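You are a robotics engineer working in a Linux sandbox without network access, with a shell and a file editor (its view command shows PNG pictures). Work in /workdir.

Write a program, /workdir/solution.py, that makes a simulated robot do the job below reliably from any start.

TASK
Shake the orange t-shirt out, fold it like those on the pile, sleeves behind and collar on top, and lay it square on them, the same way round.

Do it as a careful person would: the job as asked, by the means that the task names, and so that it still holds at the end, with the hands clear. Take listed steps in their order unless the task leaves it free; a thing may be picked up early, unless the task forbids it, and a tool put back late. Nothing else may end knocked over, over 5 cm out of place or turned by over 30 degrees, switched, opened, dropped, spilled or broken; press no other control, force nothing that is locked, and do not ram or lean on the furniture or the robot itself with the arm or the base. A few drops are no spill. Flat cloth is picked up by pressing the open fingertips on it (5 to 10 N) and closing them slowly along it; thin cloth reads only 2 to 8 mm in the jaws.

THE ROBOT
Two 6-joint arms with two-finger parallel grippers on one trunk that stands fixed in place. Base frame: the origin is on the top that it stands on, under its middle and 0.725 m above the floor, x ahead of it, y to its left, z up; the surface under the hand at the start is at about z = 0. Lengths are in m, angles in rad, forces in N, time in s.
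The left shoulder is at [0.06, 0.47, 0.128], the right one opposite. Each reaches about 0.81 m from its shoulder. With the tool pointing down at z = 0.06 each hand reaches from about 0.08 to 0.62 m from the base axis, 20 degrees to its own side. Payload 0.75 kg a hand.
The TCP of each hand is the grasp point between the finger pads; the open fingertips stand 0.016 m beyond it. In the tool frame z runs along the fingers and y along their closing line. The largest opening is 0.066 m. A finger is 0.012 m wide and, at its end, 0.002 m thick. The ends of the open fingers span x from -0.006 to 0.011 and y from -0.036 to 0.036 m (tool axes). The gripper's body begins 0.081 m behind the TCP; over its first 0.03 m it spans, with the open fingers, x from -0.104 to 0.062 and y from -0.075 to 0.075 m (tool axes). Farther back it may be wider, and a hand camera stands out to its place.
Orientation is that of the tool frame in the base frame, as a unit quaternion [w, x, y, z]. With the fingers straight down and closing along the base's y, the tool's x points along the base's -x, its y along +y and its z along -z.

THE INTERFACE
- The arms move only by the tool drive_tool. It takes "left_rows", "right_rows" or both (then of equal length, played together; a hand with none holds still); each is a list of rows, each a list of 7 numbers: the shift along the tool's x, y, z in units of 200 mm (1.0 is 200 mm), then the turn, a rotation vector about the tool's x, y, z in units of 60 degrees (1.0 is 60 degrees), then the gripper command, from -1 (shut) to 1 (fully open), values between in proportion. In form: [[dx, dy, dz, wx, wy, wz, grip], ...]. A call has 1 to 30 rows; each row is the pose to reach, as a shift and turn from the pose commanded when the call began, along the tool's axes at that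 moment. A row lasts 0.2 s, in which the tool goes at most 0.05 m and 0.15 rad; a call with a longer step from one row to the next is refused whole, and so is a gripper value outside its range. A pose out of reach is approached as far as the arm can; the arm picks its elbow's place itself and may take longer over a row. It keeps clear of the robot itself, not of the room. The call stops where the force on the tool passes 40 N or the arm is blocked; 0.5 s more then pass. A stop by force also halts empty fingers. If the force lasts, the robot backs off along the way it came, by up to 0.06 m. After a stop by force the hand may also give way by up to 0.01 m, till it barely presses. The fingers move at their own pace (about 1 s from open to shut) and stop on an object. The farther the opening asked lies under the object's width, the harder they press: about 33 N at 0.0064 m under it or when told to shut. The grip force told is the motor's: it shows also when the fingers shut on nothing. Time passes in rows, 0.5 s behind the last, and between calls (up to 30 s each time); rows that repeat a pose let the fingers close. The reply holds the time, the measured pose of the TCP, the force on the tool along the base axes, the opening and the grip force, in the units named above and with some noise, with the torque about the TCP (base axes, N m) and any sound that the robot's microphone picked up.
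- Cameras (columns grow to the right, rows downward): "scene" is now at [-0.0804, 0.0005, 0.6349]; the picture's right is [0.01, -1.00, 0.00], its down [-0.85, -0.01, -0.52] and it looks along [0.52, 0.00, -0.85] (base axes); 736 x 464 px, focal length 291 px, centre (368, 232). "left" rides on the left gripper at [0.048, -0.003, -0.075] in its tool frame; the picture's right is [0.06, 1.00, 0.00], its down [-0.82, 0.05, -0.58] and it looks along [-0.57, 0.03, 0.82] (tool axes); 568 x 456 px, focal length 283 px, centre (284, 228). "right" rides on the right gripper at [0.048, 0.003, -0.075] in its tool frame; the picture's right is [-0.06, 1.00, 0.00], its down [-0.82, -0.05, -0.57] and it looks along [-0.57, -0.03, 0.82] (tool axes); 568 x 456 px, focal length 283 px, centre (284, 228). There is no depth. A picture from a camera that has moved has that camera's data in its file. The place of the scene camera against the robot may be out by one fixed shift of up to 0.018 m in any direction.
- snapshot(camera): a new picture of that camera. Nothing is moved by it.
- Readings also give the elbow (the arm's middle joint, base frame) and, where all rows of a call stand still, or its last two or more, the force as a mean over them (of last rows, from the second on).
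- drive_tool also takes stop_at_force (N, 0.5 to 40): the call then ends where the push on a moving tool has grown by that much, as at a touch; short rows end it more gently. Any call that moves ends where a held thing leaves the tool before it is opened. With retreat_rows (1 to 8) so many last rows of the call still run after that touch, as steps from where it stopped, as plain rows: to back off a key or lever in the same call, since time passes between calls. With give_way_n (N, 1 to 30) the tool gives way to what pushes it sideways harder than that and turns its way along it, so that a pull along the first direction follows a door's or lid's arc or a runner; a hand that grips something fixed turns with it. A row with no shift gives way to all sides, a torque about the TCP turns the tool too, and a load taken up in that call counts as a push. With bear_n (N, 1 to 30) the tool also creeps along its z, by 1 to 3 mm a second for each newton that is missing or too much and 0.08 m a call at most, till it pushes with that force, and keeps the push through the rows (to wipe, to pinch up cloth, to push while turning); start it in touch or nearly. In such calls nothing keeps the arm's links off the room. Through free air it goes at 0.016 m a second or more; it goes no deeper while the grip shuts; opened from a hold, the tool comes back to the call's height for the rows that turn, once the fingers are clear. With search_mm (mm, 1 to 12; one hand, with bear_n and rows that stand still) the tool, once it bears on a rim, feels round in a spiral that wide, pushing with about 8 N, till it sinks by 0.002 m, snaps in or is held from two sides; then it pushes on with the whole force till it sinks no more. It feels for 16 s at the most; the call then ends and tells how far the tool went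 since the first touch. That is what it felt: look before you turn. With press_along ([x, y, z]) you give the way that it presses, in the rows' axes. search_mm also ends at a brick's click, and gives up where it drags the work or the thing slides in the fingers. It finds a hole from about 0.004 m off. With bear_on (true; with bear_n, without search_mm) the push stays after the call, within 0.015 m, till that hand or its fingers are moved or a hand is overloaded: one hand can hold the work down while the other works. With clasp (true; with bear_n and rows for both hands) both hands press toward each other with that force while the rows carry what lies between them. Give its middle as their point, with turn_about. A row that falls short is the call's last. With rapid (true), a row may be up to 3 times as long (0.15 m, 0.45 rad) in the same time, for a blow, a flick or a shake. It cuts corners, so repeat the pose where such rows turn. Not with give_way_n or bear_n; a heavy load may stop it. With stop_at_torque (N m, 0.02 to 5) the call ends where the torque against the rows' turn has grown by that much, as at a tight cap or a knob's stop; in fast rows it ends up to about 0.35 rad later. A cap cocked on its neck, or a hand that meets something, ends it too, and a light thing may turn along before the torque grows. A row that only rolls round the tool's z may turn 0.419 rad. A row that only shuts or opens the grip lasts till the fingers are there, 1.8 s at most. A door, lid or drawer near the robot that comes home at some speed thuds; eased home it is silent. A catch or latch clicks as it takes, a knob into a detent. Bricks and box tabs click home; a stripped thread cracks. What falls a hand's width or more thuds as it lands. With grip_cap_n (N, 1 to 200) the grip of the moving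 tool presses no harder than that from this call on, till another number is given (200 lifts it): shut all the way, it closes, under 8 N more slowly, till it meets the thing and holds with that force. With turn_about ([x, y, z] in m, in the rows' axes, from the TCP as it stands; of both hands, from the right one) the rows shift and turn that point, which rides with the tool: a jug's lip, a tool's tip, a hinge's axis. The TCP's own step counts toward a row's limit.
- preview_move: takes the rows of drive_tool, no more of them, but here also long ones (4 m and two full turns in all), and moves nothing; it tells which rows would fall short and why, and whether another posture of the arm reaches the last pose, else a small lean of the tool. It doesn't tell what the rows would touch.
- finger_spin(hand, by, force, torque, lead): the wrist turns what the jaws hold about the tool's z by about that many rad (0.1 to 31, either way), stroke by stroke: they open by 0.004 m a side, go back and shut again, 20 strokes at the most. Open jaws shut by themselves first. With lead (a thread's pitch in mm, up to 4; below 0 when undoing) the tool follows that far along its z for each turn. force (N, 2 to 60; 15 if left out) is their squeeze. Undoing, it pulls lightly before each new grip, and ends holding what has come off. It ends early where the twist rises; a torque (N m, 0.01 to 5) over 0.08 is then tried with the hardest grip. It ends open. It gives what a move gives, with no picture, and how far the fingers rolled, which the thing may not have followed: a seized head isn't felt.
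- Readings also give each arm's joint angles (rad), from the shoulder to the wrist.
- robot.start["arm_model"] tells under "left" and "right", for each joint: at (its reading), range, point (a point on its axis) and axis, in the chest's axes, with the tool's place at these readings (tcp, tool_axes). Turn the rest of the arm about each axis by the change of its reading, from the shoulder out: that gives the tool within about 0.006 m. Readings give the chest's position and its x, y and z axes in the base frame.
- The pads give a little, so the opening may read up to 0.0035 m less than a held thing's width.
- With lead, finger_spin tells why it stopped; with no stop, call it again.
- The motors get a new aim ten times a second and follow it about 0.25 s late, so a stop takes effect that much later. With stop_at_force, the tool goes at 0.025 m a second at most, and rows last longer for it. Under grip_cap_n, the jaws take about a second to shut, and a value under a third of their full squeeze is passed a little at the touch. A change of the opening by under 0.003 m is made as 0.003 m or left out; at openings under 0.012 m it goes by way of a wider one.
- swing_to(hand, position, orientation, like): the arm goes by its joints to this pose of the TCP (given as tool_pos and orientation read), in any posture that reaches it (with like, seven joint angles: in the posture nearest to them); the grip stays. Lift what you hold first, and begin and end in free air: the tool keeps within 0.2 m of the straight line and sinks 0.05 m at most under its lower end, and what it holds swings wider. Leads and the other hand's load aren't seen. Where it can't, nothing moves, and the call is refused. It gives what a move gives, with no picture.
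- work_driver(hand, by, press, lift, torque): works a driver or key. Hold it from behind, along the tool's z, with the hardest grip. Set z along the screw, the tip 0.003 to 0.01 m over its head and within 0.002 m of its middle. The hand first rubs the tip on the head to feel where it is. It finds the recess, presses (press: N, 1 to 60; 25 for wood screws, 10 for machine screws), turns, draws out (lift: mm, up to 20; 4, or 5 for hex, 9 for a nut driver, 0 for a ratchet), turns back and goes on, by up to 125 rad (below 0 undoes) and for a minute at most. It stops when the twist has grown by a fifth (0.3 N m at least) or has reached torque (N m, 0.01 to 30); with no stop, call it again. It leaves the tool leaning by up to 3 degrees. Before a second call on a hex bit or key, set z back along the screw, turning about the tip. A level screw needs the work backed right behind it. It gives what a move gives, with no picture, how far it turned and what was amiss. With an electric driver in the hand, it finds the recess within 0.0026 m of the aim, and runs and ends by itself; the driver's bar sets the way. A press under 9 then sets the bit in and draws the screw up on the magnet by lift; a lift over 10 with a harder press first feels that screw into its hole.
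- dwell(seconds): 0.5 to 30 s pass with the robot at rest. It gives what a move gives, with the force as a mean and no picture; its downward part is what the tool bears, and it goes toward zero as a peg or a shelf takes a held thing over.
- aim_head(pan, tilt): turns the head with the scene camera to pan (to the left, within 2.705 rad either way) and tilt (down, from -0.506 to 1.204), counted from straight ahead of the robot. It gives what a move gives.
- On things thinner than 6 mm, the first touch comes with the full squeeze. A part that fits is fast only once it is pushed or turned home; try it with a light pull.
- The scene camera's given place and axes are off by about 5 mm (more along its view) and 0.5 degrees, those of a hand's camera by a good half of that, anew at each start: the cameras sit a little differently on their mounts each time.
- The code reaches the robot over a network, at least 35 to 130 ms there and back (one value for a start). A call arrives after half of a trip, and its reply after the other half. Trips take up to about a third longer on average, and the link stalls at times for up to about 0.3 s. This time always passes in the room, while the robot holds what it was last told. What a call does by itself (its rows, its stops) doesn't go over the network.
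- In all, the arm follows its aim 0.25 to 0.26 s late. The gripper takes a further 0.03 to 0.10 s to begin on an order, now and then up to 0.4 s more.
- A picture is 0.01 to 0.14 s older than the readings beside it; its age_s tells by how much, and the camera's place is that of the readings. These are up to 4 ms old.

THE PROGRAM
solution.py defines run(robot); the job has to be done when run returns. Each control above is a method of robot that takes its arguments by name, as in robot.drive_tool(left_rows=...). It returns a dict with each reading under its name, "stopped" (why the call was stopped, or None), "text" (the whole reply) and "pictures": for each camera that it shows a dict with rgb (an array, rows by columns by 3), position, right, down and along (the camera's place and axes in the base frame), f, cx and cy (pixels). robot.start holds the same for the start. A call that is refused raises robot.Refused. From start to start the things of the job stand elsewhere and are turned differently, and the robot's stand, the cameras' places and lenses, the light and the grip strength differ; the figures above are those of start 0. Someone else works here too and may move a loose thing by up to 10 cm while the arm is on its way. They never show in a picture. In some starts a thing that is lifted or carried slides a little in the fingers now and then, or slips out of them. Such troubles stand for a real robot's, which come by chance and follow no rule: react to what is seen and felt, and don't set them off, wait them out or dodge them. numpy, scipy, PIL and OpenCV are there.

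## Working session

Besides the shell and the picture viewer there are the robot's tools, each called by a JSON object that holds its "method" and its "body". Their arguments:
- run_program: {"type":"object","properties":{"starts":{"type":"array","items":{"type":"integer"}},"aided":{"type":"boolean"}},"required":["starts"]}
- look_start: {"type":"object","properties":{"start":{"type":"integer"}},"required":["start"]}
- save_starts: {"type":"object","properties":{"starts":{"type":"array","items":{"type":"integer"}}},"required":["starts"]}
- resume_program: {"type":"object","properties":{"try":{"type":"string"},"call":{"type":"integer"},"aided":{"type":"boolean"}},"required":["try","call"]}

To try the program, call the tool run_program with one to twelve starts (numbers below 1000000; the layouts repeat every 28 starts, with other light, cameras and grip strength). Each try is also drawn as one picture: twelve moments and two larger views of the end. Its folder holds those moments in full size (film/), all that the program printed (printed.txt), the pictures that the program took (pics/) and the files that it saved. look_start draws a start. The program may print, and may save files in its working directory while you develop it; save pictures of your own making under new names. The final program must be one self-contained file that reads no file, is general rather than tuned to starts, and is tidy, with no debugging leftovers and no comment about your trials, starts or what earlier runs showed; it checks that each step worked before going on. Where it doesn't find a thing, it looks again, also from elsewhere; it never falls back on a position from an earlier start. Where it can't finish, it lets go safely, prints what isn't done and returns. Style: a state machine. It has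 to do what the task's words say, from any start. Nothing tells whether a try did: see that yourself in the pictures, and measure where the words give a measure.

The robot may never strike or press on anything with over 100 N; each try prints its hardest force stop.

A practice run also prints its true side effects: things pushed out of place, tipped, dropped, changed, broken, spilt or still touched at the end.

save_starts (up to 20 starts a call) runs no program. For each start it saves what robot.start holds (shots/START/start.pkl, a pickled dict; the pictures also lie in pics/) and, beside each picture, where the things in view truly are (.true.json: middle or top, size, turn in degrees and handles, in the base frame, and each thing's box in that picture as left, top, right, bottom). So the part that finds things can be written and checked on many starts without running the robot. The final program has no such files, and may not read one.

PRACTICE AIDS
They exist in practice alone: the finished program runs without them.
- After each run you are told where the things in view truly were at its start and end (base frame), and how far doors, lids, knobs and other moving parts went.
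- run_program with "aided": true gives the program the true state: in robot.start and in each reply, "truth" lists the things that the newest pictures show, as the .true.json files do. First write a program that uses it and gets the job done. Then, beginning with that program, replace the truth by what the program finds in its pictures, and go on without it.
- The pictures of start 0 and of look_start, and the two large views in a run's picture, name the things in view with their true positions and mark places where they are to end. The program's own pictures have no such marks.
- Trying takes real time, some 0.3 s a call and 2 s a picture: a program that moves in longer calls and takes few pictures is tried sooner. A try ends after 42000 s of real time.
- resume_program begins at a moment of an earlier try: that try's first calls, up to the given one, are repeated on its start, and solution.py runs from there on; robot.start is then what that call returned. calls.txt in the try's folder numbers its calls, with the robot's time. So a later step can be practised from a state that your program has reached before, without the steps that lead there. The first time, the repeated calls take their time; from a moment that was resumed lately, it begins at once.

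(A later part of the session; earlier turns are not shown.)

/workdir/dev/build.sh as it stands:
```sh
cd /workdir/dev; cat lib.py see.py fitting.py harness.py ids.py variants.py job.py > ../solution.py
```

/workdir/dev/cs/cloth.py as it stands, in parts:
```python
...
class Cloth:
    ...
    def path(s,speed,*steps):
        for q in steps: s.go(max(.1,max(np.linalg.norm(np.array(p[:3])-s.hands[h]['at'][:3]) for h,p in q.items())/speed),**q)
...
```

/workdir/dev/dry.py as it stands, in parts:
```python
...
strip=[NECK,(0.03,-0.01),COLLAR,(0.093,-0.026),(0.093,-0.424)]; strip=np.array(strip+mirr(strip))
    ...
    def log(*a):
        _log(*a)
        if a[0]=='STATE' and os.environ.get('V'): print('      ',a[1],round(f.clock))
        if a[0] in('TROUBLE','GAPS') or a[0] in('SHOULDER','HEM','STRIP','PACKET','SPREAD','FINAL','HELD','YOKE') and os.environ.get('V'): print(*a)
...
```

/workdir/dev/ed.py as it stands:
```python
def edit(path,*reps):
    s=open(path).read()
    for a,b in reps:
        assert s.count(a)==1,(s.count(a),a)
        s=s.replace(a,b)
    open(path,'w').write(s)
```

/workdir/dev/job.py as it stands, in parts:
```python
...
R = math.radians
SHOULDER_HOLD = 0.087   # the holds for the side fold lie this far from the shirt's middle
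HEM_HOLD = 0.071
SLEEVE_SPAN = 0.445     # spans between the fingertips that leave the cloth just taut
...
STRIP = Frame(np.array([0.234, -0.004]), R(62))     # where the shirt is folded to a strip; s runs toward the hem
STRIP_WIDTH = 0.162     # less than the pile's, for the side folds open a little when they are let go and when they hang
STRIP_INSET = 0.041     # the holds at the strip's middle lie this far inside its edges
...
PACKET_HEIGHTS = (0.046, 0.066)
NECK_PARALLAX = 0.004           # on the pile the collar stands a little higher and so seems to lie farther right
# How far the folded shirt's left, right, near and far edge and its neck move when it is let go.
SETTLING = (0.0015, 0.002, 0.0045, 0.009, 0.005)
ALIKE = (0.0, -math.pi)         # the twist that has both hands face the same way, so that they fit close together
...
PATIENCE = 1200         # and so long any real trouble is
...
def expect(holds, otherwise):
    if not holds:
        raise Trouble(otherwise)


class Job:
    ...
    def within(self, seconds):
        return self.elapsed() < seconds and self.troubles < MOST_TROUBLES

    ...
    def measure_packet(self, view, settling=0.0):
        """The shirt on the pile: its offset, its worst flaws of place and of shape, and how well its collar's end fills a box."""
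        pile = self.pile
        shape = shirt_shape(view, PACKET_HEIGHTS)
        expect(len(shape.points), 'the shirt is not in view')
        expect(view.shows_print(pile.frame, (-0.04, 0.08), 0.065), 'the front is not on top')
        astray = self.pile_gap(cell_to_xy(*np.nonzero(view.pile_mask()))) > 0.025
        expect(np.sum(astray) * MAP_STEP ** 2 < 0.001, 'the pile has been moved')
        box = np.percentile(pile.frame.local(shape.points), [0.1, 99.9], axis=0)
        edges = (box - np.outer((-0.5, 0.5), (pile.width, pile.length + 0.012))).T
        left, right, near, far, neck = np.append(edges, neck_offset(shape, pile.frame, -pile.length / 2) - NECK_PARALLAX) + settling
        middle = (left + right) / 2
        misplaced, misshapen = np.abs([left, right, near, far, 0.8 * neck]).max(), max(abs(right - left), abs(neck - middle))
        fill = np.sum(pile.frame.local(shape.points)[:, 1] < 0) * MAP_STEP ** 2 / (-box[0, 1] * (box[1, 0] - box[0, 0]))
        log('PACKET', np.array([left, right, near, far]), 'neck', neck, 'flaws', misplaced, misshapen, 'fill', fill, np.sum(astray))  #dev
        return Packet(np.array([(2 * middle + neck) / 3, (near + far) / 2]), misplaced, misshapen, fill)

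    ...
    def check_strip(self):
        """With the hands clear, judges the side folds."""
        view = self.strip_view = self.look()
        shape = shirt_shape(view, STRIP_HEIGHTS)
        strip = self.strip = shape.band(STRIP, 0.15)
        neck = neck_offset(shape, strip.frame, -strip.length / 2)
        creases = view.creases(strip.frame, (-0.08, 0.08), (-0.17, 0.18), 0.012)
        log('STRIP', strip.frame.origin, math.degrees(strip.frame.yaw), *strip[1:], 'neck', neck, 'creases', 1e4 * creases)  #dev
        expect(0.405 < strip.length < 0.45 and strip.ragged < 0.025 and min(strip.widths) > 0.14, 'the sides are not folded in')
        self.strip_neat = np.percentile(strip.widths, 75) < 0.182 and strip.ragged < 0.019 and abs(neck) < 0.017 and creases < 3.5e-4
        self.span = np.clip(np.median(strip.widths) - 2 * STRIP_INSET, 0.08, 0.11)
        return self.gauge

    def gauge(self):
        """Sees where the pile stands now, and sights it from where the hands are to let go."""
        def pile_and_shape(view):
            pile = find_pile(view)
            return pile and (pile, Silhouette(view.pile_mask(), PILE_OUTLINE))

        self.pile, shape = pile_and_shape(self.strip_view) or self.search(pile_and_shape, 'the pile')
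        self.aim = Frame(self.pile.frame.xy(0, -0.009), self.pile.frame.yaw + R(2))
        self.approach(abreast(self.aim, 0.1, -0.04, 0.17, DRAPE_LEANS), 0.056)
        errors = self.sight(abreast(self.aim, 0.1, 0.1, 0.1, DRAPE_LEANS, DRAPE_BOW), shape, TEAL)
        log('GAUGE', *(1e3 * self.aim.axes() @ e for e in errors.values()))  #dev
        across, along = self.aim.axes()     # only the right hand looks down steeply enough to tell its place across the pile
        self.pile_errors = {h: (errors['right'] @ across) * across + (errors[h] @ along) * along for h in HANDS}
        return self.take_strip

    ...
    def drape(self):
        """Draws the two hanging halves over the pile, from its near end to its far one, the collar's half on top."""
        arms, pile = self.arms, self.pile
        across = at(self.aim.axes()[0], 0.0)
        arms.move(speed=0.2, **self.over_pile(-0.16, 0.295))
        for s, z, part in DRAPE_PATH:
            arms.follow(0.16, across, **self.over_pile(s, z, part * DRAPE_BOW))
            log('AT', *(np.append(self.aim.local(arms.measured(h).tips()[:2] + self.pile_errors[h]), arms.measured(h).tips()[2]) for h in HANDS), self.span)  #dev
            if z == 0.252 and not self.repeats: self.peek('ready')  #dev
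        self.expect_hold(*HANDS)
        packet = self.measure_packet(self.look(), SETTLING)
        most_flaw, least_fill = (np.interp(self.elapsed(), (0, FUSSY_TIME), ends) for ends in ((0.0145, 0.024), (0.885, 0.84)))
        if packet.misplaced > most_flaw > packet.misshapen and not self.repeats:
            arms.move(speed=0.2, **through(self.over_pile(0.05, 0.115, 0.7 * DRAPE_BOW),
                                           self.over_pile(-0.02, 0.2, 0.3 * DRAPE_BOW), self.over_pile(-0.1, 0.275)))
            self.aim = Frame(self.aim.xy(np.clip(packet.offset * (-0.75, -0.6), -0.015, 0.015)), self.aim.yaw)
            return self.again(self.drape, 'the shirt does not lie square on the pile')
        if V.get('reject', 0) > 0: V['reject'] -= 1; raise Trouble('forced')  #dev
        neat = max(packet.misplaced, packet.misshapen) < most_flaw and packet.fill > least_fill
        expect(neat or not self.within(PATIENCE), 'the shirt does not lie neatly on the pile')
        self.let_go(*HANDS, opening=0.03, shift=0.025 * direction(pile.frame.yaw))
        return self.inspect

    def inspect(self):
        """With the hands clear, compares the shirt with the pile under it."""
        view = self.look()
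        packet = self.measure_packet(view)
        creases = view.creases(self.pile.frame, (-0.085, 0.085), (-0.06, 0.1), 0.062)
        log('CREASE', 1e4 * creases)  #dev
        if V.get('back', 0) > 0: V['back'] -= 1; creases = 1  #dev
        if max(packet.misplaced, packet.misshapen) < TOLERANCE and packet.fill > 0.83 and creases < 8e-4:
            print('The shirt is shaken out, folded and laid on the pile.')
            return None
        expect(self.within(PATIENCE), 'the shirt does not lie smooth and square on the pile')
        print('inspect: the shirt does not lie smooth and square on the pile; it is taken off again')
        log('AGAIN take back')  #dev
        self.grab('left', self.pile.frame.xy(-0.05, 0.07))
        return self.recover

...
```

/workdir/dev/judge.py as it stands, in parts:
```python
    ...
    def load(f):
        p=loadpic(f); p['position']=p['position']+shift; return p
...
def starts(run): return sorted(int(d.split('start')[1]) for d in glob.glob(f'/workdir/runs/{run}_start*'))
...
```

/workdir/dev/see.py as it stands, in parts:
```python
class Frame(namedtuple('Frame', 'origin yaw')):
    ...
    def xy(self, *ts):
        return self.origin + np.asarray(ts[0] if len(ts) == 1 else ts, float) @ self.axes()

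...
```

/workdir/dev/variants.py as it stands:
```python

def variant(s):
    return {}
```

```bash
cd /workdir/dev; python3 - <<'E'
from ed import edit
edit('job.py',
("SHOULDER_HOLD = 0.087 ","SHOULDER_HOLD = 0.083 "),
("HEM_HOLD = 0.071","HEM_HOLD = 0.064"),
("STRIP_WIDTH = 0.162 ","STRIP_WIDTH = 0.153 "),
("SETTLING = (0.0015, 0.002, 0.0045, 0.009, 0.005)","SETTLING = (0.001, 0.0, 0.002, 0.0125, 0.0)"),
("np.outer((-0.5, 0.5), (pile.width, pile.length + 0.012))","np.outer((-0.5, 0.5), np.add((pile.width, pile.length), PILE_UNSEEN))"),
("NECK_PARALLAX = 0.004 ","PILE_UNSEEN = (-0.004, 0.012)   # what the pile is wider and longer than its outline in a slanting view\nNECK_PARALLAX = 0.004 "),
("self.pile.frame.xy(0, -0.009)","self.pile.frame.xy(0.003, -0.007)"),
("np.percentile(strip.widths, 75) < 0.182","np.percentile(strip.widths, 75) < STRIP_WIDTH + 0.02"),
("min(strip.widths) > 0.14,","min(strip.widths) > 0.135,"),
("        expect(neat or not self.within(PATIENCE), 'the shirt does not lie neatly on the pile')\n","        log('NEAT', neat); neat = neat or V.get('once')  #dev\n        expect(neat or not self.within(PATIENCE), 'the shirt does not lie neatly on the pile')\n"),
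("        if V.get('back', 0) > 0:","        if V.get('once'): return None  #dev\n        if V.get('back', 0) > 0:"),
)
E
printf '\ndef variant(s):\n    return {"once": 1}\n' > variants.py; sh build.sh; python3 dry.py 0 1 2>&1 | tail; cat dry.py | head -60
```

```text
  call 4 {'right wall': 0.009} {'left': [0.15, 0.13, 0.13], 'right': [0.2, -0.4, 0.24]}
  call 61 {'right pitchmax': 0.04} {'left': [0.26, 0.2, 0.38], 'right': [0.08, -0.13, 0.39]}
fold_sides: the sides are not folded evenly; once more
  call 67 {'right pitchmax': 0.04} {'left': [0.26, 0.2, 0.38], 'right': [0.08, -0.13, 0.39]}
fold_sides: the sides are not folded evenly; once more
  call 73 {'right pitchmax': 0.04} {'left': [0.26, 0.2, 0.38], 'right': [0.08, -0.13, 0.39]}
  call 87 {'hands': 0.023} {'left': [0.19, 0.03, 0.09], 'right': [0.27, -0.01, 0.09]}
  call 88 {'hands': 0.023} {'left': [0.19, 0.03, 0.03], 'right': [0.27, -0.01, 0.03]}
  call 89 {'hands': 0.025} {'left': [0.19, 0.03, 0.02], 'right': [0.27, -0.02, 0.02]}
       end 132
import os; os.chdir('/tmp')
import sys; sys.path.insert(0,'/workdir/dev')
from fake import *
src=open(os.environ.get('SRC','/workdir/solution.py')).read()
exec(src)
def mirr(line): return [(-t, s) for t, s in line[::-1]]
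def poly(pts,hole=None):
    m=np.zeros(map_points(0).shape[:2],np.uint8)
    for p,c in((pts,1),(hole,0)):
        if p is not None: cv2.fillPoly(m,[((np.array(p)-(MAP_X[0],MAP_Y[0]))/MAP_STEP)[:,::-1].round().astype(np.int32)],c)
    return m
NECK,COLLAR,SEAM,CUFF,CUFF_END,ARMPIT,HEM=(0,-.014),(.053,0),(.147,-.057),(.25,-.128),(.202,-.19),(.158,-.179),(.153,-.424)
half=[NECK,(0.03,-0.01),COLLAR,(.066,-.012),SEAM,CUFF,CUFF_END,ARMPIT,HEM]; full=np.array(half+mirr(half)); kite=np.array([(0,-.11),(.02,-.13),(0,-.17),(-.02,-.13)])
strip=[NECK,(0.03,-0.01),COLLAR,(0.093,-0.026),(0.093,-0.424)]; strip=np.array(strip+mirr(strip))
packet=[NECK,(0.03,-0.01),COLLAR,(0.093,-0.026),(0.093,-0.226)]; packet=np.array(packet+mirr(packet))
def box(x,y,r=0.012): return poly([(x-r,y-r),(x+r,y-r),(x+r,y+r),(x-r,y+r)])
def shirt(anchor,xy,yaw,front=True):
    F=Frame(np.zeros(2),R(yaw)); F=Frame(np.array(xy)-F.xy(anchor),R(yaw)); return poly(F.xy(full),F.xy(kite) if front else None)
FAIL=os.environ.get('FAIL','').split(',')
_log=log; _init=Job.__init__
hand_error=lambda *a: np.array([0.004,-0.003])
for sid in map(int,sys.argv[1:]):
    print('=====',sid); cnt={}; JOB=[None]
    Ls=iter([0.39,0.55]*35); View.hanging_length=lambda s,p: next(Ls)
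    def mask(s,z=0):
        t=CUR['last']; cnt[t]=cnt.get(t,0)+1; A=JOB[0].arms
        if t in FAIL and cnt[t]<=int(os.environ.get('TIMES',1)): return box(.3,.1,.06) if not t.startswith('insp') else box(.45,-.09,.09)
        if t.startswith('find_tips'): return box(.17,.12) if A.opening['right']==0 else box(.17,-.06)
        if t=='spread':
            m=shirt(CUFF,(.43,0),50) if os.environ.get('COLLAR') and cnt[t]==1 else shirt((-.25,-.128),(.3,.28),-30)
            m[:int((.1-MAP_X[0])/MAP_STEP)]=0; return m
        if t=='take_right_sleeve': return box(*eval(os.environ.get('CUFF','.38,.07')))
        if t=='take_left_sleeve': return box(.28,.28)
        if t=='take_hem': return shirt(HEM,(.3,.3),202)
        if t.startswith(('lay_by_diagonal','take_shoulder')): return shirt((.093,-.044),(.19,0),float(os.environ.get('YAW',205)))
        if t.startswith(('check_strip','fold_sides','gauge')): F=Frame(STRIP.xy(0,-.215),STRIP.yaw+math.pi); return poly(F.xy(strip*(float(os.environ.get('W',.87)),1.02)),F.xy(kite))
        if t.startswith(('drape','release','inspect')):
            P=JOB[0].pile.frame; F=Frame(P.xy(0.03*bool(os.environ.get('OFF'))*(cnt[t]==1)*(t=='drape1'),-.114),P.yaw+math.pi); return poly(F.xy(packet),F.xy(kite))
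        if t.startswith('pick_up') and cnt.get('inspect'): P=JOB[0].pile.frame; return box(*P.origin,.09)
        return box(.15,.13,.08)
    View.cloth_mask=mask
    View.shows_print=lambda s,*a: not(os.environ.get('BACK') and CUR['last'].startswith('take_shoulder') and cnt.get('take_shoulder',0)<2); View.creases=lambda s,*a: 1e-3*(CUR['last']==os.environ.get('CREASE') and cnt[CUR['last']]<=int(os.environ.get('TIMES',1)))
    f=Fake(sid); pic=__import__('util').loadpic(f'/workdir/runs/023_start{112+sid%12}/pics/002_scene.png'); f.pics=lambda c: pic
    Spy.shirt=lambda s: None
    def init(s,r): _init(s,r); JOB[0]=s; globals().update(eval(os.environ.get('G','{}'))); V.update(eval(os.environ.get('G','{}')))
    Job.__init__=init
    def log(*a):
        _log(*a)
        if a[0]=='STATE' and os.environ.get('V'): print('      ',a[1],round(f.clock))
        if a[0] in('TROUBLE','GAPS') or a[0] in('SHOULDER','HEM','STRIP','PACKET','SPREAD','FINAL','HELD','YOKE') and os.environ.get('V'): print(*a)
    f.pile=find_pile(View(pic)).frame; f.wall=find_pile(View(pic)).frame.origin@[.707,-.707]+.188; run(f); print('       end',round(f.clock))
```

```bash
cd /workdir/dev; sed -i "s/os.environ.get('W',.87)/os.environ.get('W',.825)/" dry.py; python3 dry.py 0 2>&1 | tail -6; for f in lib see fitting job; do cp $f.py ${f}_044.py; done
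```

```text
===== 0
  call 61 {'right pitchmax': 0.04} {'left': [0.26, 0.2, 0.38], 'right': [0.08, -0.13, 0.38]}
  call 75 {'hands': 0.023} {'left': [0.19, 0.03, 0.09], 'right': [0.27, -0.01, 0.09]}
  call 76 {'hands': 0.023} {'left': [0.19, 0.03, 0.03], 'right': [0.27, -0.01, 0.03]}
  call 77 {'hands': 0.025} {'left': [0.19, 0.03, 0.02], 'right': [0.27, -0.02, 0.02]}
       end 112
```

{"method": "run_program", "body": {"starts": [16,17,18,19,20,21,22,23,24,25,26,27], "aided": true}}

```text
start 16: the program ran to its end; ended at 147 s after 92 calls; force stops 0; side effects: none; picture: runs/044_start16/film.png
truly, at the start (base frame, m): orange t-shirt middle [0.149, 0.121, 0.03], its own corners (two of the hem, then the upper outer ends) [[0.18, 0.141, 0.002], [0.219, 0.097, 0.002], [0.202, 0.135, 0.023], [0.128, 0.095, 0.001]], the middle of its top edge [0.177, 0.055, 0.003], 21% lying open
truly, at the end (base frame, m): orange t-shirt middle [0.482, -0.13, 0.055], its own corners (two of the hem, then the upper outer ends) [[0.461, -0.255, 0.046], [0.357, -0.159, 0.044], [0.507, -0.195, 0.066], [0.452, -0.156, 0.047]], the middle of its top edge [0.427, -0.226, 0.058], 28% lying open; folded teal t-shirt middle [0.48, -0.131, 0.031], turned 136.0 degrees

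start 17: the program ran to its end; ended at 159 s after 92 calls; force stops 0; side effects: none; picture: runs/044_start17/film.png
truly, at the start (base frame, m): orange t-shirt middle [0.112, 0.13, 0.03], its own corners (two of the hem, then the upper outer ends) [[0.147, 0.142, 0.002], [0.174, 0.09, 0.002], [0.166, 0.131, 0.023], [0.085, 0.109, 0.001]], the middle of its top edge [0.124, 0.059, 0.003], 21% lying open
truly, at the end (base frame, m): orange t-shirt middle [0.481, -0.129, 0.056], its own corners (two of the hem, then the upper outer ends) [[0.44, -0.226, 0.047], [0.388, -0.172, 0.047], [0.494, -0.196, 0.072], [0.447, -0.148, 0.059]], the middle of its top edge [0.408, -0.202, 0.043], 26% lying open; folded teal t-shirt middle [0.48, -0.131, 0.031], turned 136.0 degrees

start 18: the program ran to its end; ended at 212 s after 119 calls; force stops 0; side effects: none; picture: runs/044_start18/film.png
truly, at the start (base frame, m): orange t-shirt middle [0.226, 0.144, 0.03], its own corners (two of the hem, then the upper outer ends) [[0.257, 0.164, 0.002], [0.297, 0.122, 0.002], [0.279, 0.159, 0.023], [0.206, 0.117, 0.001]], the middle of its top edge [0.256, 0.078, 0.003], 21% lying open
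truly, at the end (base frame, m): orange t-shirt middle [0.484, -0.126, 0.056], its own corners (two of the hem, then the upper outer ends) [[0.454, -0.25, 0.046], [0.385, -0.171, 0.054], [0.511, -0.199, 0.064], [0.417, -0.103, 0.053]], the middle of its top edge [0.423, -0.207, 0.047], 25% lying open; folded teal t-shirt middle [0.48, -0.131, 0.031], turned 136.0 degrees
spread: stopped in row 3 (left hand): the held thing left the tool; the commanded pose is now the measured one

start 19: the program ran to its end; ended at 418 s after 240 calls; force stops 0; side effects: none; picture: runs/044_start19/film.png
truly, at the start (base frame, m): orange t-shirt middle [0.135, 0.257, 0.03], its own corners (two of the hem, then the upper outer ends) [[0.171, 0.264, 0.002], [0.191, 0.209, 0.002], [0.189, 0.251, 0.023], [0.105, 0.241, 0.001]], the middle of its top edge [0.137, 0.185, 0.003], 21% lying open
truly, at the end (base frame, m): orange t-shirt middle [0.478, -0.067, 0.055], its own corners (two of the hem, then the upper outer ends) [[0.43, -0.157, 0.047], [0.388, -0.102, 0.048], [0.483, -0.149, 0.067], [0.405, -0.08, 0.06]], the middle of its top edge [0.398, -0.141, 0.041], 27% lying open
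drape: the front is not on top
take_hem: no corner of the hem lies flat
fold_sides: the sides are not folded evenly; once more
fold_sides: the sides are not folded evenly; once more

start 20: the program ran to its end; ended at 187 s after 111 calls; force stops 0; side effects: none; picture: runs/044_start20/film.png
truly, at the start (base frame, m): orange t-shirt middle [0.198, 0.136, 0.03], its own corners (two of the hem, then the upper outer ends) [[0.222, 0.164, 0.002], [0.272, 0.134, 0.002], [0.244, 0.165, 0.023], [0.186, 0.104, 0.001]], the middle of its top edge [0.246, 0.081, 0.003], 21% lying open
truly, at the end (base frame, m): orange t-shirt middle [0.485, -0.133, 0.053], its own corners (two of the hem, then the upper outer ends) [[0.478, -0.219, 0.054], [0.392, -0.202, 0.046], [0.486, -0.185, 0.067], [0.415, -0.171, 0.051]], the middle of its top edge [0.376, -0.18, 0.055], 31% lying open; folded teal t-shirt middle [0.48, -0.131, 0.031], turned 136.0 degrees
fold_sides: the sides are not folded evenly; once more
fold_sides: the sides are not folded evenly; once more

start 21: the program ran to its end; ended at 145 s after 92 calls; force stops 0; side effects: none; picture: runs/044_start21/film.png
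truly, at the start (base frame, m): orange t-shirt middle [0.095, 0.247, 0.03], its own corners (two of the hem, then the upper outer ends) [[0.129, 0.259, 0.002], [0.158, 0.208, 0.002], [0.149, 0.249, 0.023], [0.068, 0.226, 0.001]], the middle of its top edge [0.108, 0.176, 0.003], 21% lying open
truly, at the end (base frame, m): orange t-shirt middle [0.484, -0.061, 0.056], its own corners (two of the hem, then the upper outer ends) [[0.456, -0.153, 0.046], [0.366, -0.093, 0.048], [0.5, -0.14, 0.068], [0.452, -0.08, 0.048]], the middle of its top edge [0.413, -0.14, 0.043], 26% lying open

start 22: the program ran to its end; ended at 307 s after 175 calls; force stops 0; side effects: none; picture: runs/044_start22/film.png
truly, at the start (base frame, m): orange t-shirt middle [0.119, 0.124, 0.03], its own corners (two of the hem, then the upper outer ends) [[0.15, 0.144, 0.002], [0.19, 0.1, 0.002], [0.172, 0.138, 0.023], [0.098, 0.097, 0.001]], the middle of its top edge [0.149, 0.058, 0.003], 21% lying open
truly, at the end (base frame, m): orange t-shirt middle [0.488, -0.131, 0.056], its own corners (two of the hem, then the upper outer ends) [[0.461, -0.251, 0.054], [0.376, -0.171, 0.046], [0.506, -0.215, 0.069], [0.469, -0.181, 0.049]], the middle of its top edge [0.416, -0.208, 0.043], 27% lying open; folded teal t-shirt middle [0.48, -0.131, 0.031], turned 136.0 degrees
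take_hem: no corner of the hem lies flat
lay_by_diagonal: the shoulder does not lie flat; once more
take_shoulder: no shoulder lies flat

start 23: the program ran to its end; ended at 331 s after 186 calls; force stops 0; side effects: none; picture: runs/044_start23/film.png
truly, at the start (base frame, m): orange t-shirt middle [0.168, 0.089, 0.03], its own corners (two of the hem, then the upper outer ends) [[0.199, 0.108, 0.002], [0.238, 0.064, 0.002], [0.221, 0.102, 0.023], [0.146, 0.062, 0.001]], the middle of its top edge [0.196, 0.022, 0.003], 21% lying open
truly, at the end (base frame, m): orange t-shirt middle [0.479, -0.126, 0.057], its own corners (two of the hem, then the upper outer ends) [[0.451, -0.244, 0.047], [0.398, -0.154, 0.046], [0.461, -0.199, 0.067], [0.454, -0.15, 0.058]], the middle of its top edge [0.402, -0.202, 0.044], 27% lying open; folded teal t-shirt middle [0.48, -0.131, 0.031], turned 136.0 degrees
fold_sides: the sides are not folded evenly; once more
fold_sides: the sides are not folded evenly; once more
take_strip: the sides are not folded neatly

start 24: the program ran to its end; ended at 171 s after 99 calls; force stops 0; side effects: none; picture: runs/044_start24/film.png
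truly, at the start (base frame, m): orange t-shirt middle [0.124, 0.169, 0.03], its own corners (two of the hem, then the upper outer ends) [[0.155, 0.19, 0.002], [0.195, 0.147, 0.002], [0.177, 0.185, 0.023], [0.104, 0.142, 0.001]], the middle of its top edge [0.155, 0.104, 0.003], 21% lying open
truly, at the end (base frame, m): orange t-shirt middle [0.475, -0.052, 0.054], its own corners (two of the hem, then the upper outer ends) [[0.439, -0.156, 0.047], [0.341, -0.049, 0.032], [0.428, -0.123, 0.05], [0.453, -0.091, 0.048]], the middle of its top edge [0.395, -0.115, 0.043], 27% lying open
fold_sides: the sides are not folded evenly; once more
fold_sides: the sides are not folded evenly; once more

start 25: the program ran to its end; ended at 178 s after 103 calls; force stops 0; side effects: none; picture: runs/044_start25/film.png
truly, at the start (base frame, m): orange t-shirt middle [0.138, 0.167, 0.03], its own corners (two of the hem, then the upper outer ends) [[0.171, 0.182, 0.002], [0.203, 0.133, 0.002], [0.192, 0.173, 0.023], [0.113, 0.144, 0.001]], the middle of its top edge [0.156, 0.098, 0.003], 21% lying open
truly, at the end (base frame, m): orange t-shirt middle [0.481, -0.055, 0.055], its own corners (two of the hem, then the upper outer ends) [[0.446, -0.166, 0.05], [0.392, -0.087, 0.051], [0.476, -0.13, 0.057], [0.442, -0.061, 0.059]], the middle of its top edge [0.41, -0.135, 0.043], 26% lying open

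start 26: the program ran to its end; ended at 174 s after 98 calls; force stops 0; side effects: none; picture: runs/044_start26/film.png
truly, at the start (base frame, m): orange t-shirt middle [0.125, 0.132, 0.03], its own corners (two of the hem, then the upper outer ends) [[0.16, 0.141, 0.002], [0.184, 0.087, 0.002], [0.179, 0.129, 0.023], [0.096, 0.114, 0.001]], the middle of its top edge [0.131, 0.061, 0.003], 21% lying open
truly, at the end (base frame, m): orange t-shirt middle [0.478, -0.126, 0.056], its own corners (two of the hem, then the upper outer ends) [[0.438, -0.217, 0.055], [0.406, -0.154, 0.059], [0.476, -0.213, 0.068], [0.435, -0.136, 0.053]], the middle of its top edge [0.41, -0.211, 0.044], 25% lying open; folded teal t-shirt middle [0.48, -0.131, 0.031], turned 136.0 degrees
fold_sides: the sides are not folded evenly; once more

start 27: the program ran to its end; ended at 162 s after 92 calls; force stops 0; side effects: none; picture: runs/044_start27/film.png
truly, at the start (base frame, m): orange t-shirt middle [0.193, 0.195, 0.03], its own corners (two of the hem, then the upper outer ends) [[0.23, 0.198, 0.002], [0.244, 0.141, 0.002], [0.246, 0.182, 0.023], [0.162, 0.181, 0.001]], the middle of its top edge [0.187, 0.123, 0.003], 21% lying open
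truly, at the end (base frame, m): orange t-shirt middle [0.474, -0.134, 0.056], its own corners (two of the hem, then the upper outer ends) [[0.461, -0.261, 0.051], [0.391, -0.168, 0.051], [0.45, -0.213, 0.055], [0.422, -0.159, 0.056]], the middle of its top edge [0.399, -0.216, 0.043], 27% lying open; folded teal t-shirt middle [0.48, -0.131, 0.031], turned 136.0 degrees
```

```bash
cd /workdir/dev; cat > dv.py <<'E'
"""dv.py run : summary and pictures of a dev run (log.txt has the tags)"""
import pickle
from judge import *
run=sys.argv[1]; want=sys.argv[2].split(',') if len(sys.argv)>2 else ['inspect']; ims=[]
a=math.radians(46); A=np.array([[math.sin(a),-math.cos(a)],[math.cos(a),math.sin(a)]])
for s in starts(run):
    d=f'/workdir/runs/{run}_start{s}'; L=open(d+'/log.txt').read().splitlines()
    F=sorted(f for f in glob.glob(d+'/pics/*.png') if not os.path.basename(f).startswith('000'))
    T=[l.split()[1] for l in L if l.startswith('LOOK')]
    pickle.dump(list(zip(T,F)),open(d+'/tags.pkl','wb'))
    print('==',s,len(T),len(F))
    for l in L:
        if l.startswith(('HELD','STRIP','HOLDS','PACKET','NEAT','THIN','CREASE','TROUBLE')): print('  ',l[:170])
    rec=pickle.load(open(d+'/rec.pkl','rb')); tr=[r[3]['truth'] for r in rec if r[3].get('truth')]
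    o=[x for x in tr[-1] if 'orange' in x['name']][0]; p=[x for t in tr for x in t if 'teal' in x['name']][-1]
    f=lambda x:(1e3*(A@(np.array(x[:2])-p['centre'][:2]))).round().astype(int).tolist()+[round(1e3*x[2])]
    print('   TRUE',[f(x) for x in o['corners']],'neck',f(o['neck']),'own',[f(x) for x in o['own_corners']],'top',o['top_z'])
E
python3 dv.py 044; RES=0.0008 python3 judge.py 044
```

```text
== 16 26 26
   HELD [0.154 0.154 0.154 0.157 0.158 0.159 0.158 0.157 0.155] [0.005 0.   ] 1.6 [0.168 0.168]
   STRIP [0.229 0.007] 63.948 [0.157 0.157 0.158 0.16  0.16  0.161 0.16  0.157 0.158] 0.43 0.004 neck 0.002 creases 0.04
   HOLDS [-38.107  -1.071] [39.183  0.274]
   PACKET [-0.009  0.    -0.001 -0.002] neck 0.026 flaws 0.021 0.031 fill 0.906 0
   NEAT False
   PACKET [-0.01   0.    -0.002 -0.004] neck 0.027 flaws 0.022 0.032 fill 0.909 0
   CREASE 3.92
   TRUE [[-83, 99, 56], [-104, -96, 47], [94, -96, 48], [78, 103, 53]] neck [28, -105, 58] own [[72, -102, 46], [-69, -106, 44], [64, -27, 66], [-3, -37, 47]] top 0.083
== 17 26 26
   HELD [0.156 0.155 0.156 0.154 0.154 0.153 0.153 0.153 0.153] [-0.001  0.004] 1.48 [0.168 0.168]
   STRIP [ 0.223 -0.006] 64.928 [0.155 0.162 0.165 0.163 0.162 0.162 0.162 0.163 0.164] 0.436 0.004 neck -0.005 creases 0.48
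   HOLDS [-36.71   -2.304] [39.042 -0.056]
   PACKET [ 0.009  0.01   0.004 -0.011] neck -0.001 flaws 0.011 0.01 fill 0.93 0
   NEAT True
   PACKET [ 0.008  0.01   0.004 -0.008] neck 0.0 flaws 0.01 0.009 fill 0.927 0
   CREASE 1.36
   TRUE [[-85, 103, 63], [-89, -98, 45], [73, -98, 71], [76, 103, 59]] neck [-2, -101, 43] own [[37, -96, 47], [-38, -93, 47], [55, -37, 72], [-12, -35, 59]] top 0.083
== 18 33 33
   TROUBLE stopped in row 3 (left hand): the held thing left the tool; the commanded pose is now the measured one
   HELD [0.152 0.152 0.151 0.149 0.147 0.148 0.147 0.146 0.147] [-0.009  0.002] 2.08 [0.168 0.168]
   STRIP [0.225 0.008] 63.541 [0.154 0.156 0.159 0.157 0.156 0.157 0.157 0.159 0.158] 0.43 0.004 neck 0.005 creases 0.16
   HOLDS [-36.825  -2.592] [37.585 -0.233]
   PACKET [ 0.007 -0.     0.008 -0.01 ] neck 0.019 flaws 0.015 0.016 fill 0.862 0
   NEAT False
   PACKET [0.006 0.001 0.01  0.002] neck 0.021 flaws 0.017 0.018 fill 0.856 0
   CREASE 3.52
   TRUE [[-87, 96, 56], [-73, -96, 61], [95, -97, 49], [70, 106, 64]] neck [12, -94, 47] own [[64, -104, 46], [-41, -95, 54], [70, -27, 64], [-65, -24, 53]] top 0.078
== 19 64 64
   HELD [0.15  0.149 0.149 0.149 0.148 0.15  0.151 0.152 0.153] [-0.    -0.006] 0.6 [0.168 0.168]
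   STRIP [ 0.218 -0.005] 61.414 [0.155 0.155 0.152 0.151 0.151 0.153 0.155 0.157 0.159] 0.433 0.01 neck 0.001 creases 0.4
   THIN ['left']
   THIN ['left']
   HOLDS [-52.14   -7.197] [47.679  0.627]
   TROUBLE the front is not on top
   TROUBLE no corner of the hem lies flat
   HELD [0.15  0.149 0.151 0.153 0.154 0.157 0.157 0.158 0.158] [ 0.008 -0.008] 0.04 [0.168 0.168]
   HELD [0.155 0.157 0.16  0.161 0.164 0.165 0.163 0.163 0.159] [0.012 0.002] 0.2 [0.162 0.174]
   HELD [0.153 0.156 0.156 0.157 0.157 0.158 0.156 0.156 0.155] [0.004 0.002] 0.08 [0.154 0.172]
   STRIP [ 0.224 -0.004] 62.573 [0.156 0.155 0.156 0.157 0.158 0.158 0.158 0.157 0.154] 0.434 0.011 neck -0.009 creases 2.24
   HOLDS [-37.025  -0.48 ] [38.552  1.197]
   PACKET [ 0.012  0.011 -0.003 -0.002] neck -0.001 flaws 0.012 0.012 fill 0.897 0
   NEAT True
   PACKET [ 0.012  0.009 -0.006 -0.009] neck -0.001 flaws 0.012 0.011 fill 0.929 0
   CREASE 0.64
   TRUE [[-91, -107, 59], [84, -110, 67], [83, 91, 58], [-75, 97, 56]] neck [-3, -115, 41] own [[31, -105, 47], [-37, -94, 48], [64, -62, 67], [-40, -66, 60]] top 0.079
== 20 28 28
   HELD [0.159 0.161 0.162 0.162 0.162 0.161 0.161 0.16  0.159] [0.007 0.009] 0.0 [0.168 0.168]
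   HELD [0.161 0.162 0.162 0.162 0.163 0.162 0.161 0.16  0.159] [0.007 0.01 ] 0.0 [0.163 0.162]
   HELD [0.159 0.159 0.161 0.16  0.16  0.158 0.156 0.155 0.151] [-0.001  0.012] 0.16 [0.158 0.155]
   STRIP [ 0.218 -0.001] 61.503 [0.169 0.16  0.165 0.165 0.164 0.162 0.16  0.158 0.157] 0.427 0.01 neck -0.016 creases 0.32
   THIN ['right']
   HOLDS [-43.689   0.725] [42.248  2.086]
   PACKET [-0.013  0.007 -0.003 -0.007] neck -0.04 flaws 0.032 0.037 fill 0.925 0
   NEAT False
   PACKET [-0.017  0.005 -0.002 -0.002] neck -0.042 flaws 0.034 0.037 fill 0.929 0
   CREASE 0.0
   TRUE [[-89, 103, 53], [-95, -109, 42], [90, -98, 56], [79, 104, 60]] neck [-41, -107, 55] own [[60, -65, 54], [-14, -112, 46], [42, -35, 67], [-19, -74, 51]] top 0.081
== 21 26 26
   HELD [0.157 0.158 0.16  0.16  0.161 0.163 0.161 0.16  0.16 ] [0.009 0.004] 1.12 [0.168 0.168]
   STRIP [ 0.22  -0.002] 61.885 [0.159 0.156 0.158 0.163 0.164 0.165 0.167 0.167 0.166] 0.432 0.004 neck -0.01 creases 0.52
   HOLDS [-35.769   1.211] [38.914  0.798]
   PACKET [ 0.005  0.005 -0.001 -0.002] neck 0.011 flaws 0.009 0.006 fill 0.877 0
   NEAT False
   PACKET [ 0.005  0.005  0.    -0.002] neck 0.011 flaws 0.008 0.006 fill 0.906 0
   CREASE 1.12
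   TRUE [[-80, 93, 55], [-91, -94, 46], [84, -98, 68], [82, 97, 63]] neck [7, -104, 43] own [[47, -84, 46], [-59, -103, 48], [70, -44, 68], [-6, -34, 48]] top 0.078
== 22 50 50
   TROUBLE no corner of the hem lies flat
   TROUBLE no shoulder lies flat
   HELD [0.155 0.154 0.155 0.156 0.157 0.156 0.156 0.154 0.153] [0.002 0.003] 0.96 [0.168 0.168]
   STRIP [ 0.232 -0.011] 63.935 [0.155 0.156 0.156 0.155 0.157 0.157 0.159 0.158 0.161] 0.431 0.008 neck -0.012 creases 0.24
   HOLDS [-35.174   2.702] [38.543  0.277]
   PACKET [ 0.006  0.011  0.001 -0.003] neck 0.009 flaws 0.011 0.005 fill 0.914 0
   NEAT True
   PACKET [ 0.005  0.014  0.003 -0.001] neck 0.012 flaws 0.014 0.008 fill 0.911 0
   CREASE 4.2
   TRUE [[-74, 109, 51], [-82, -101, 58], [90, -95, 68], [85, 106, 66]] neck [7, -100, 43] own [[70, -100, 54], [-47, -101, 46], [77, -42, 69], [27, -44, 49]] top 0.078
== 23 50 50
   HELD [0.167 0.168 0.169 0.168 0.169 0.17  0.17  0.169 0.168] [0.017 0.014] 1.76 [0.168 0.168]
   HELD [0.168 0.166 0.167 0.168 0.166 0.168 0.168 0.168 0.167] [0.015 0.014] 1.52 [0.156 0.158]
   HELD [0.167 0.167 0.17  0.17  0.172 0.171 0.172 0.171 0.17 ] [0.02  0.013] 1.48 [0.146 0.148]
   STRIP [0.232 0.002] 63.07 [0.177 0.177 0.174 0.171 0.171 0.171 0.171 0.173 0.174] 0.428 0.012 neck -0.014 creases 0.32
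   THIN ['right']
   HOLDS [-48.097   1.328] [47.142  0.81 ]
   TROUBLE the sides are not folded neatly
   HELD [0.157 0.157 0.157 0.159 0.157 0.159 0.159 0.158 0.159] [0.006 0.003] 0.0 [0.168 0.168]
   STRIP [0.227 0.002] 60.765 [0.158 0.156 0.158 0.159 0.16  0.16  0.161 0.162 0.165] 0.433 0.009 neck 0.002 creases 0.12
   HOLDS [-36.106   1.218] [35.565  0.961]
   PACKET [-0.002  0.001  0.001 -0.006] neck -0.008 flaws 0.006 0.008 fill 0.92 0
   NEAT True
   PACKET [-0.003 -0.001  0.002 -0.005] neck -0.008 flaws 0.006 0.006 fill 0.928 0
   CREASE 1.36
   TRUE [[-103, -94, 52], [67, -107, 69], [76, 98, 62], [-73, 106, 59]] neck [-7, -105, 44] own [[58, -101, 47], [-43, -74, 46], [34, -62, 67], [-6, -32, 58]] top 0.079
== 24 27 27
   HELD [0.142 0.137 0.133 0.142 0.147 0.151 0.155 0.158 0.161] [ 0.013 -0.03 ] 3.92 [0.168 0.168]
   HELD [0.146 0.147 0.149 0.152 0.153 0.153 0.154 0.153 0.152] [ 0.003 -0.009] 0.72 [0.159 0.18 ]
   HELD [0.155 0.156 0.156 0.157 0.158 0.158 0.159 0.159 0.159] [0.008 0.   ] 0.48 [0.157 0.186]
   STRIP [ 0.228 -0.011] 63.77 [0.159 0.159 0.157 0.158 0.159 0.159 0.16  0.161 0.161] 0.43 0.016 neck -0.011 creases 2.6
   HOLDS [-37.866   0.412] [38.849 -0.673]
   PACKET [-0.03  -0.005  0.004 -0.004] neck -0.025 flaws 0.03 0.025 fill 0.86 0
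   NEAT False
   PACKET [-0.03  -0.006  0.002 -0.002] neck -0.025 flaws 0.03 0.024 fill 0.874 0
   CREASE 0.68
   TRUE [[-128, -72, 49], [73, -102, 69], [75, 101, 65], [-69, 110, 64]] neck [-23, -99, 43] own [[37, -98, 47], [-108, -89, 32], [6, -81, 50], [2, -41, 48]] top 0.078
== 25 28 28
   HELD [0.156 0.158 0.157 0.157 0.156 0.156 0.156 0.153 0.153] [-0.     0.007] 0.48 [0.168 0.168]
   STRIP [ 0.221 -0.006] 62.064 [0.166 0.169 0.168 0.166 0.164 0.164 0.162 0.16  0.16 ] 0.437 0.004 neck 0.002 creases 0.16
   HOLDS [-35.72   -0.764] [39.763  0.835]
   PACKET [ 0.008 -0.009  0.001 -0.003] neck 0.007 flaws 0.009 0.017 fill 0.902 0
   NEAT False
   PACKET [ 0.007 -0.005  0.005 -0.005] neck 0.012 flaws 0.01 0.012 fill 0.9 0
   CREASE 2.12
   TRUE [[-87, 100, 52], [-91, -95, 59], [80, -92, 54], [82, 103, 50]] neck [2, -103, 43] own [[49, -100, 50], [-45, -81, 51], [46, -53, 57], [-27, -27, 59]] top 0.081
== 26 27 27
   HELD [0.146 0.143 0.145 0.145 0.145 0.145 0.145 0.145 0.145] [-0.008 -0.008] 2.16 [0.168 0.168]
   HELD [0.15  0.148 0.151 0.15  0.151 0.15  0.15  0.15  0.149] [-0.003 -0.003] 1.72 [0.174 0.174]
   STRIP [0.228 0.007] 62.929 [0.149 0.15  0.155 0.156 0.157 0.157 0.158 0.158 0.158] 0.434 0.005 neck 0.0 creases 0.16
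   HOLDS [-36.011   1.768] [37.175 -0.829]
   PACKET [ 0.001 -0.005 -0.002 -0.003] neck 0.004 flaws 0.005 0.006 fill 0.94 0
   NEAT True
   PACKET [-0.    -0.002 -0.001 -0.006] neck 0.009 flaws 0.007 0.01 fill 0.936 0
   CREASE 2.36
   TRUE [[-72, 110, 55], [-97, -94, 42], [75, -107, 69], [75, 99, 68]] neck [5, -106, 44] own [[30, -91, 55], [-37, -68, 59], [54, -62, 68], [-29, -35, 53]] top 0.077
== 27 26 26
   HELD [0.153 0.153 0.153 0.154 0.155 0.156 0.155 0.156 0.158] [ 0.005 -0.003] 0.48 [0.168 0.168]
   STRIP [ 0.222 -0.002] 61.147 [0.153 0.155 0.154 0.155 0.158 0.161 0.162 0.164 0.165] 0.435 0.011 neck 0.004 creases 0.4
   HOLDS [-34.738  -0.067] [35.291  0.06 ]
   PACKET [ 0.006  0.011 -0.011 -0.01 ] neck 0.001 flaws 0.011 0.008 fill 0.927 0
   NEAT True
   PACKET [ 0.004  0.008 -0.008 -0.012] neck -0.005 flaws 0.012 0.011 fill 0.905 0
   CREASE 2.24
   TRUE [[-106, -101, 55], [77, -107, 51], [85, 85, 69], [-81, 100, 55]] neck [1, -117, 43] own [[77, -107, 51], [-38, -88, 51], [35, -80, 55], [-22, -60, 56]] top 0.08
16 pile [ 0.48  -0.128] 45.2 0.193 0.216 box [[-104, 95], [-116, 110]] neck 27 flaws 0.0218 0.0319 fill 0.909 crease 3.9
17 pile [ 0.483 -0.126] 45.0 0.195 0.218 box [[-88, 105], [-111, 107]] neck 0 flaws 0.0100 0.0088 fill 0.927 crease 1.4
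18 pile [ 0.481 -0.129] 45.3 0.193 0.216 box [[-89, 96], [-104, 116]] neck 21 flaws 0.0171 0.0178 fill 0.856 crease 3.5
19 pile [ 0.481 -0.06 ] 44.6 0.192 0.219 box [[-82, 103], [-121, 106]] neck -1 flaws 0.0117 0.0111 fill 0.929 crease 0.6
20 pile [ 0.48 -0.13] 45.0 0.191 0.216 box [[-111, 99], [-115, 112]] neck -42 flaws 0.0339 0.0365 fill 0.929 crease 0.0
21 pile [ 0.485 -0.057] 45.3 0.193 0.219 box [[-90, 100], [-116, 113]] neck 11 flaws 0.0084 0.0056 fill 0.906 crease 1.1
22 pile [ 0.481 -0.131] 44.7 0.192 0.216 box [[-89, 108], [-111, 113]] neck 12 flaws 0.0135 0.0083 fill 0.911 crease 4.2
23 pile [ 0.485 -0.13 ] 44.4 0.196 0.22 box [[-99, 95], [-114, 111]] neck -8 flaws 0.0065 0.0061 fill 0.928 crease 1.4
24 pile [ 0.483 -0.06 ] 44.7 0.194 0.218 box [[-125, 89], [-113, 113]] neck -25 flaws 0.0301 0.0239 fill 0.874 crease 0.7
25 pile [ 0.483 -0.058] 44.8 0.196 0.22 box [[-89, 91], [-111, 111]] neck 12 flaws 0.0098 0.0121 fill 0.900 crease 2.1
26 pile [ 0.483 -0.131] 44.7 0.195 0.218 box [[-96, 93], [-116, 109]] neck 9 flaws 0.0071 0.0102 fill 0.936 crease 2.4
27 pile [ 0.48  -0.129] 44.6 0.193 0.216 box [[-91, 103], [-123, 102]] neck -5 flaws 0.0120 0.0111 fill 0.905 crease 2.2
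```

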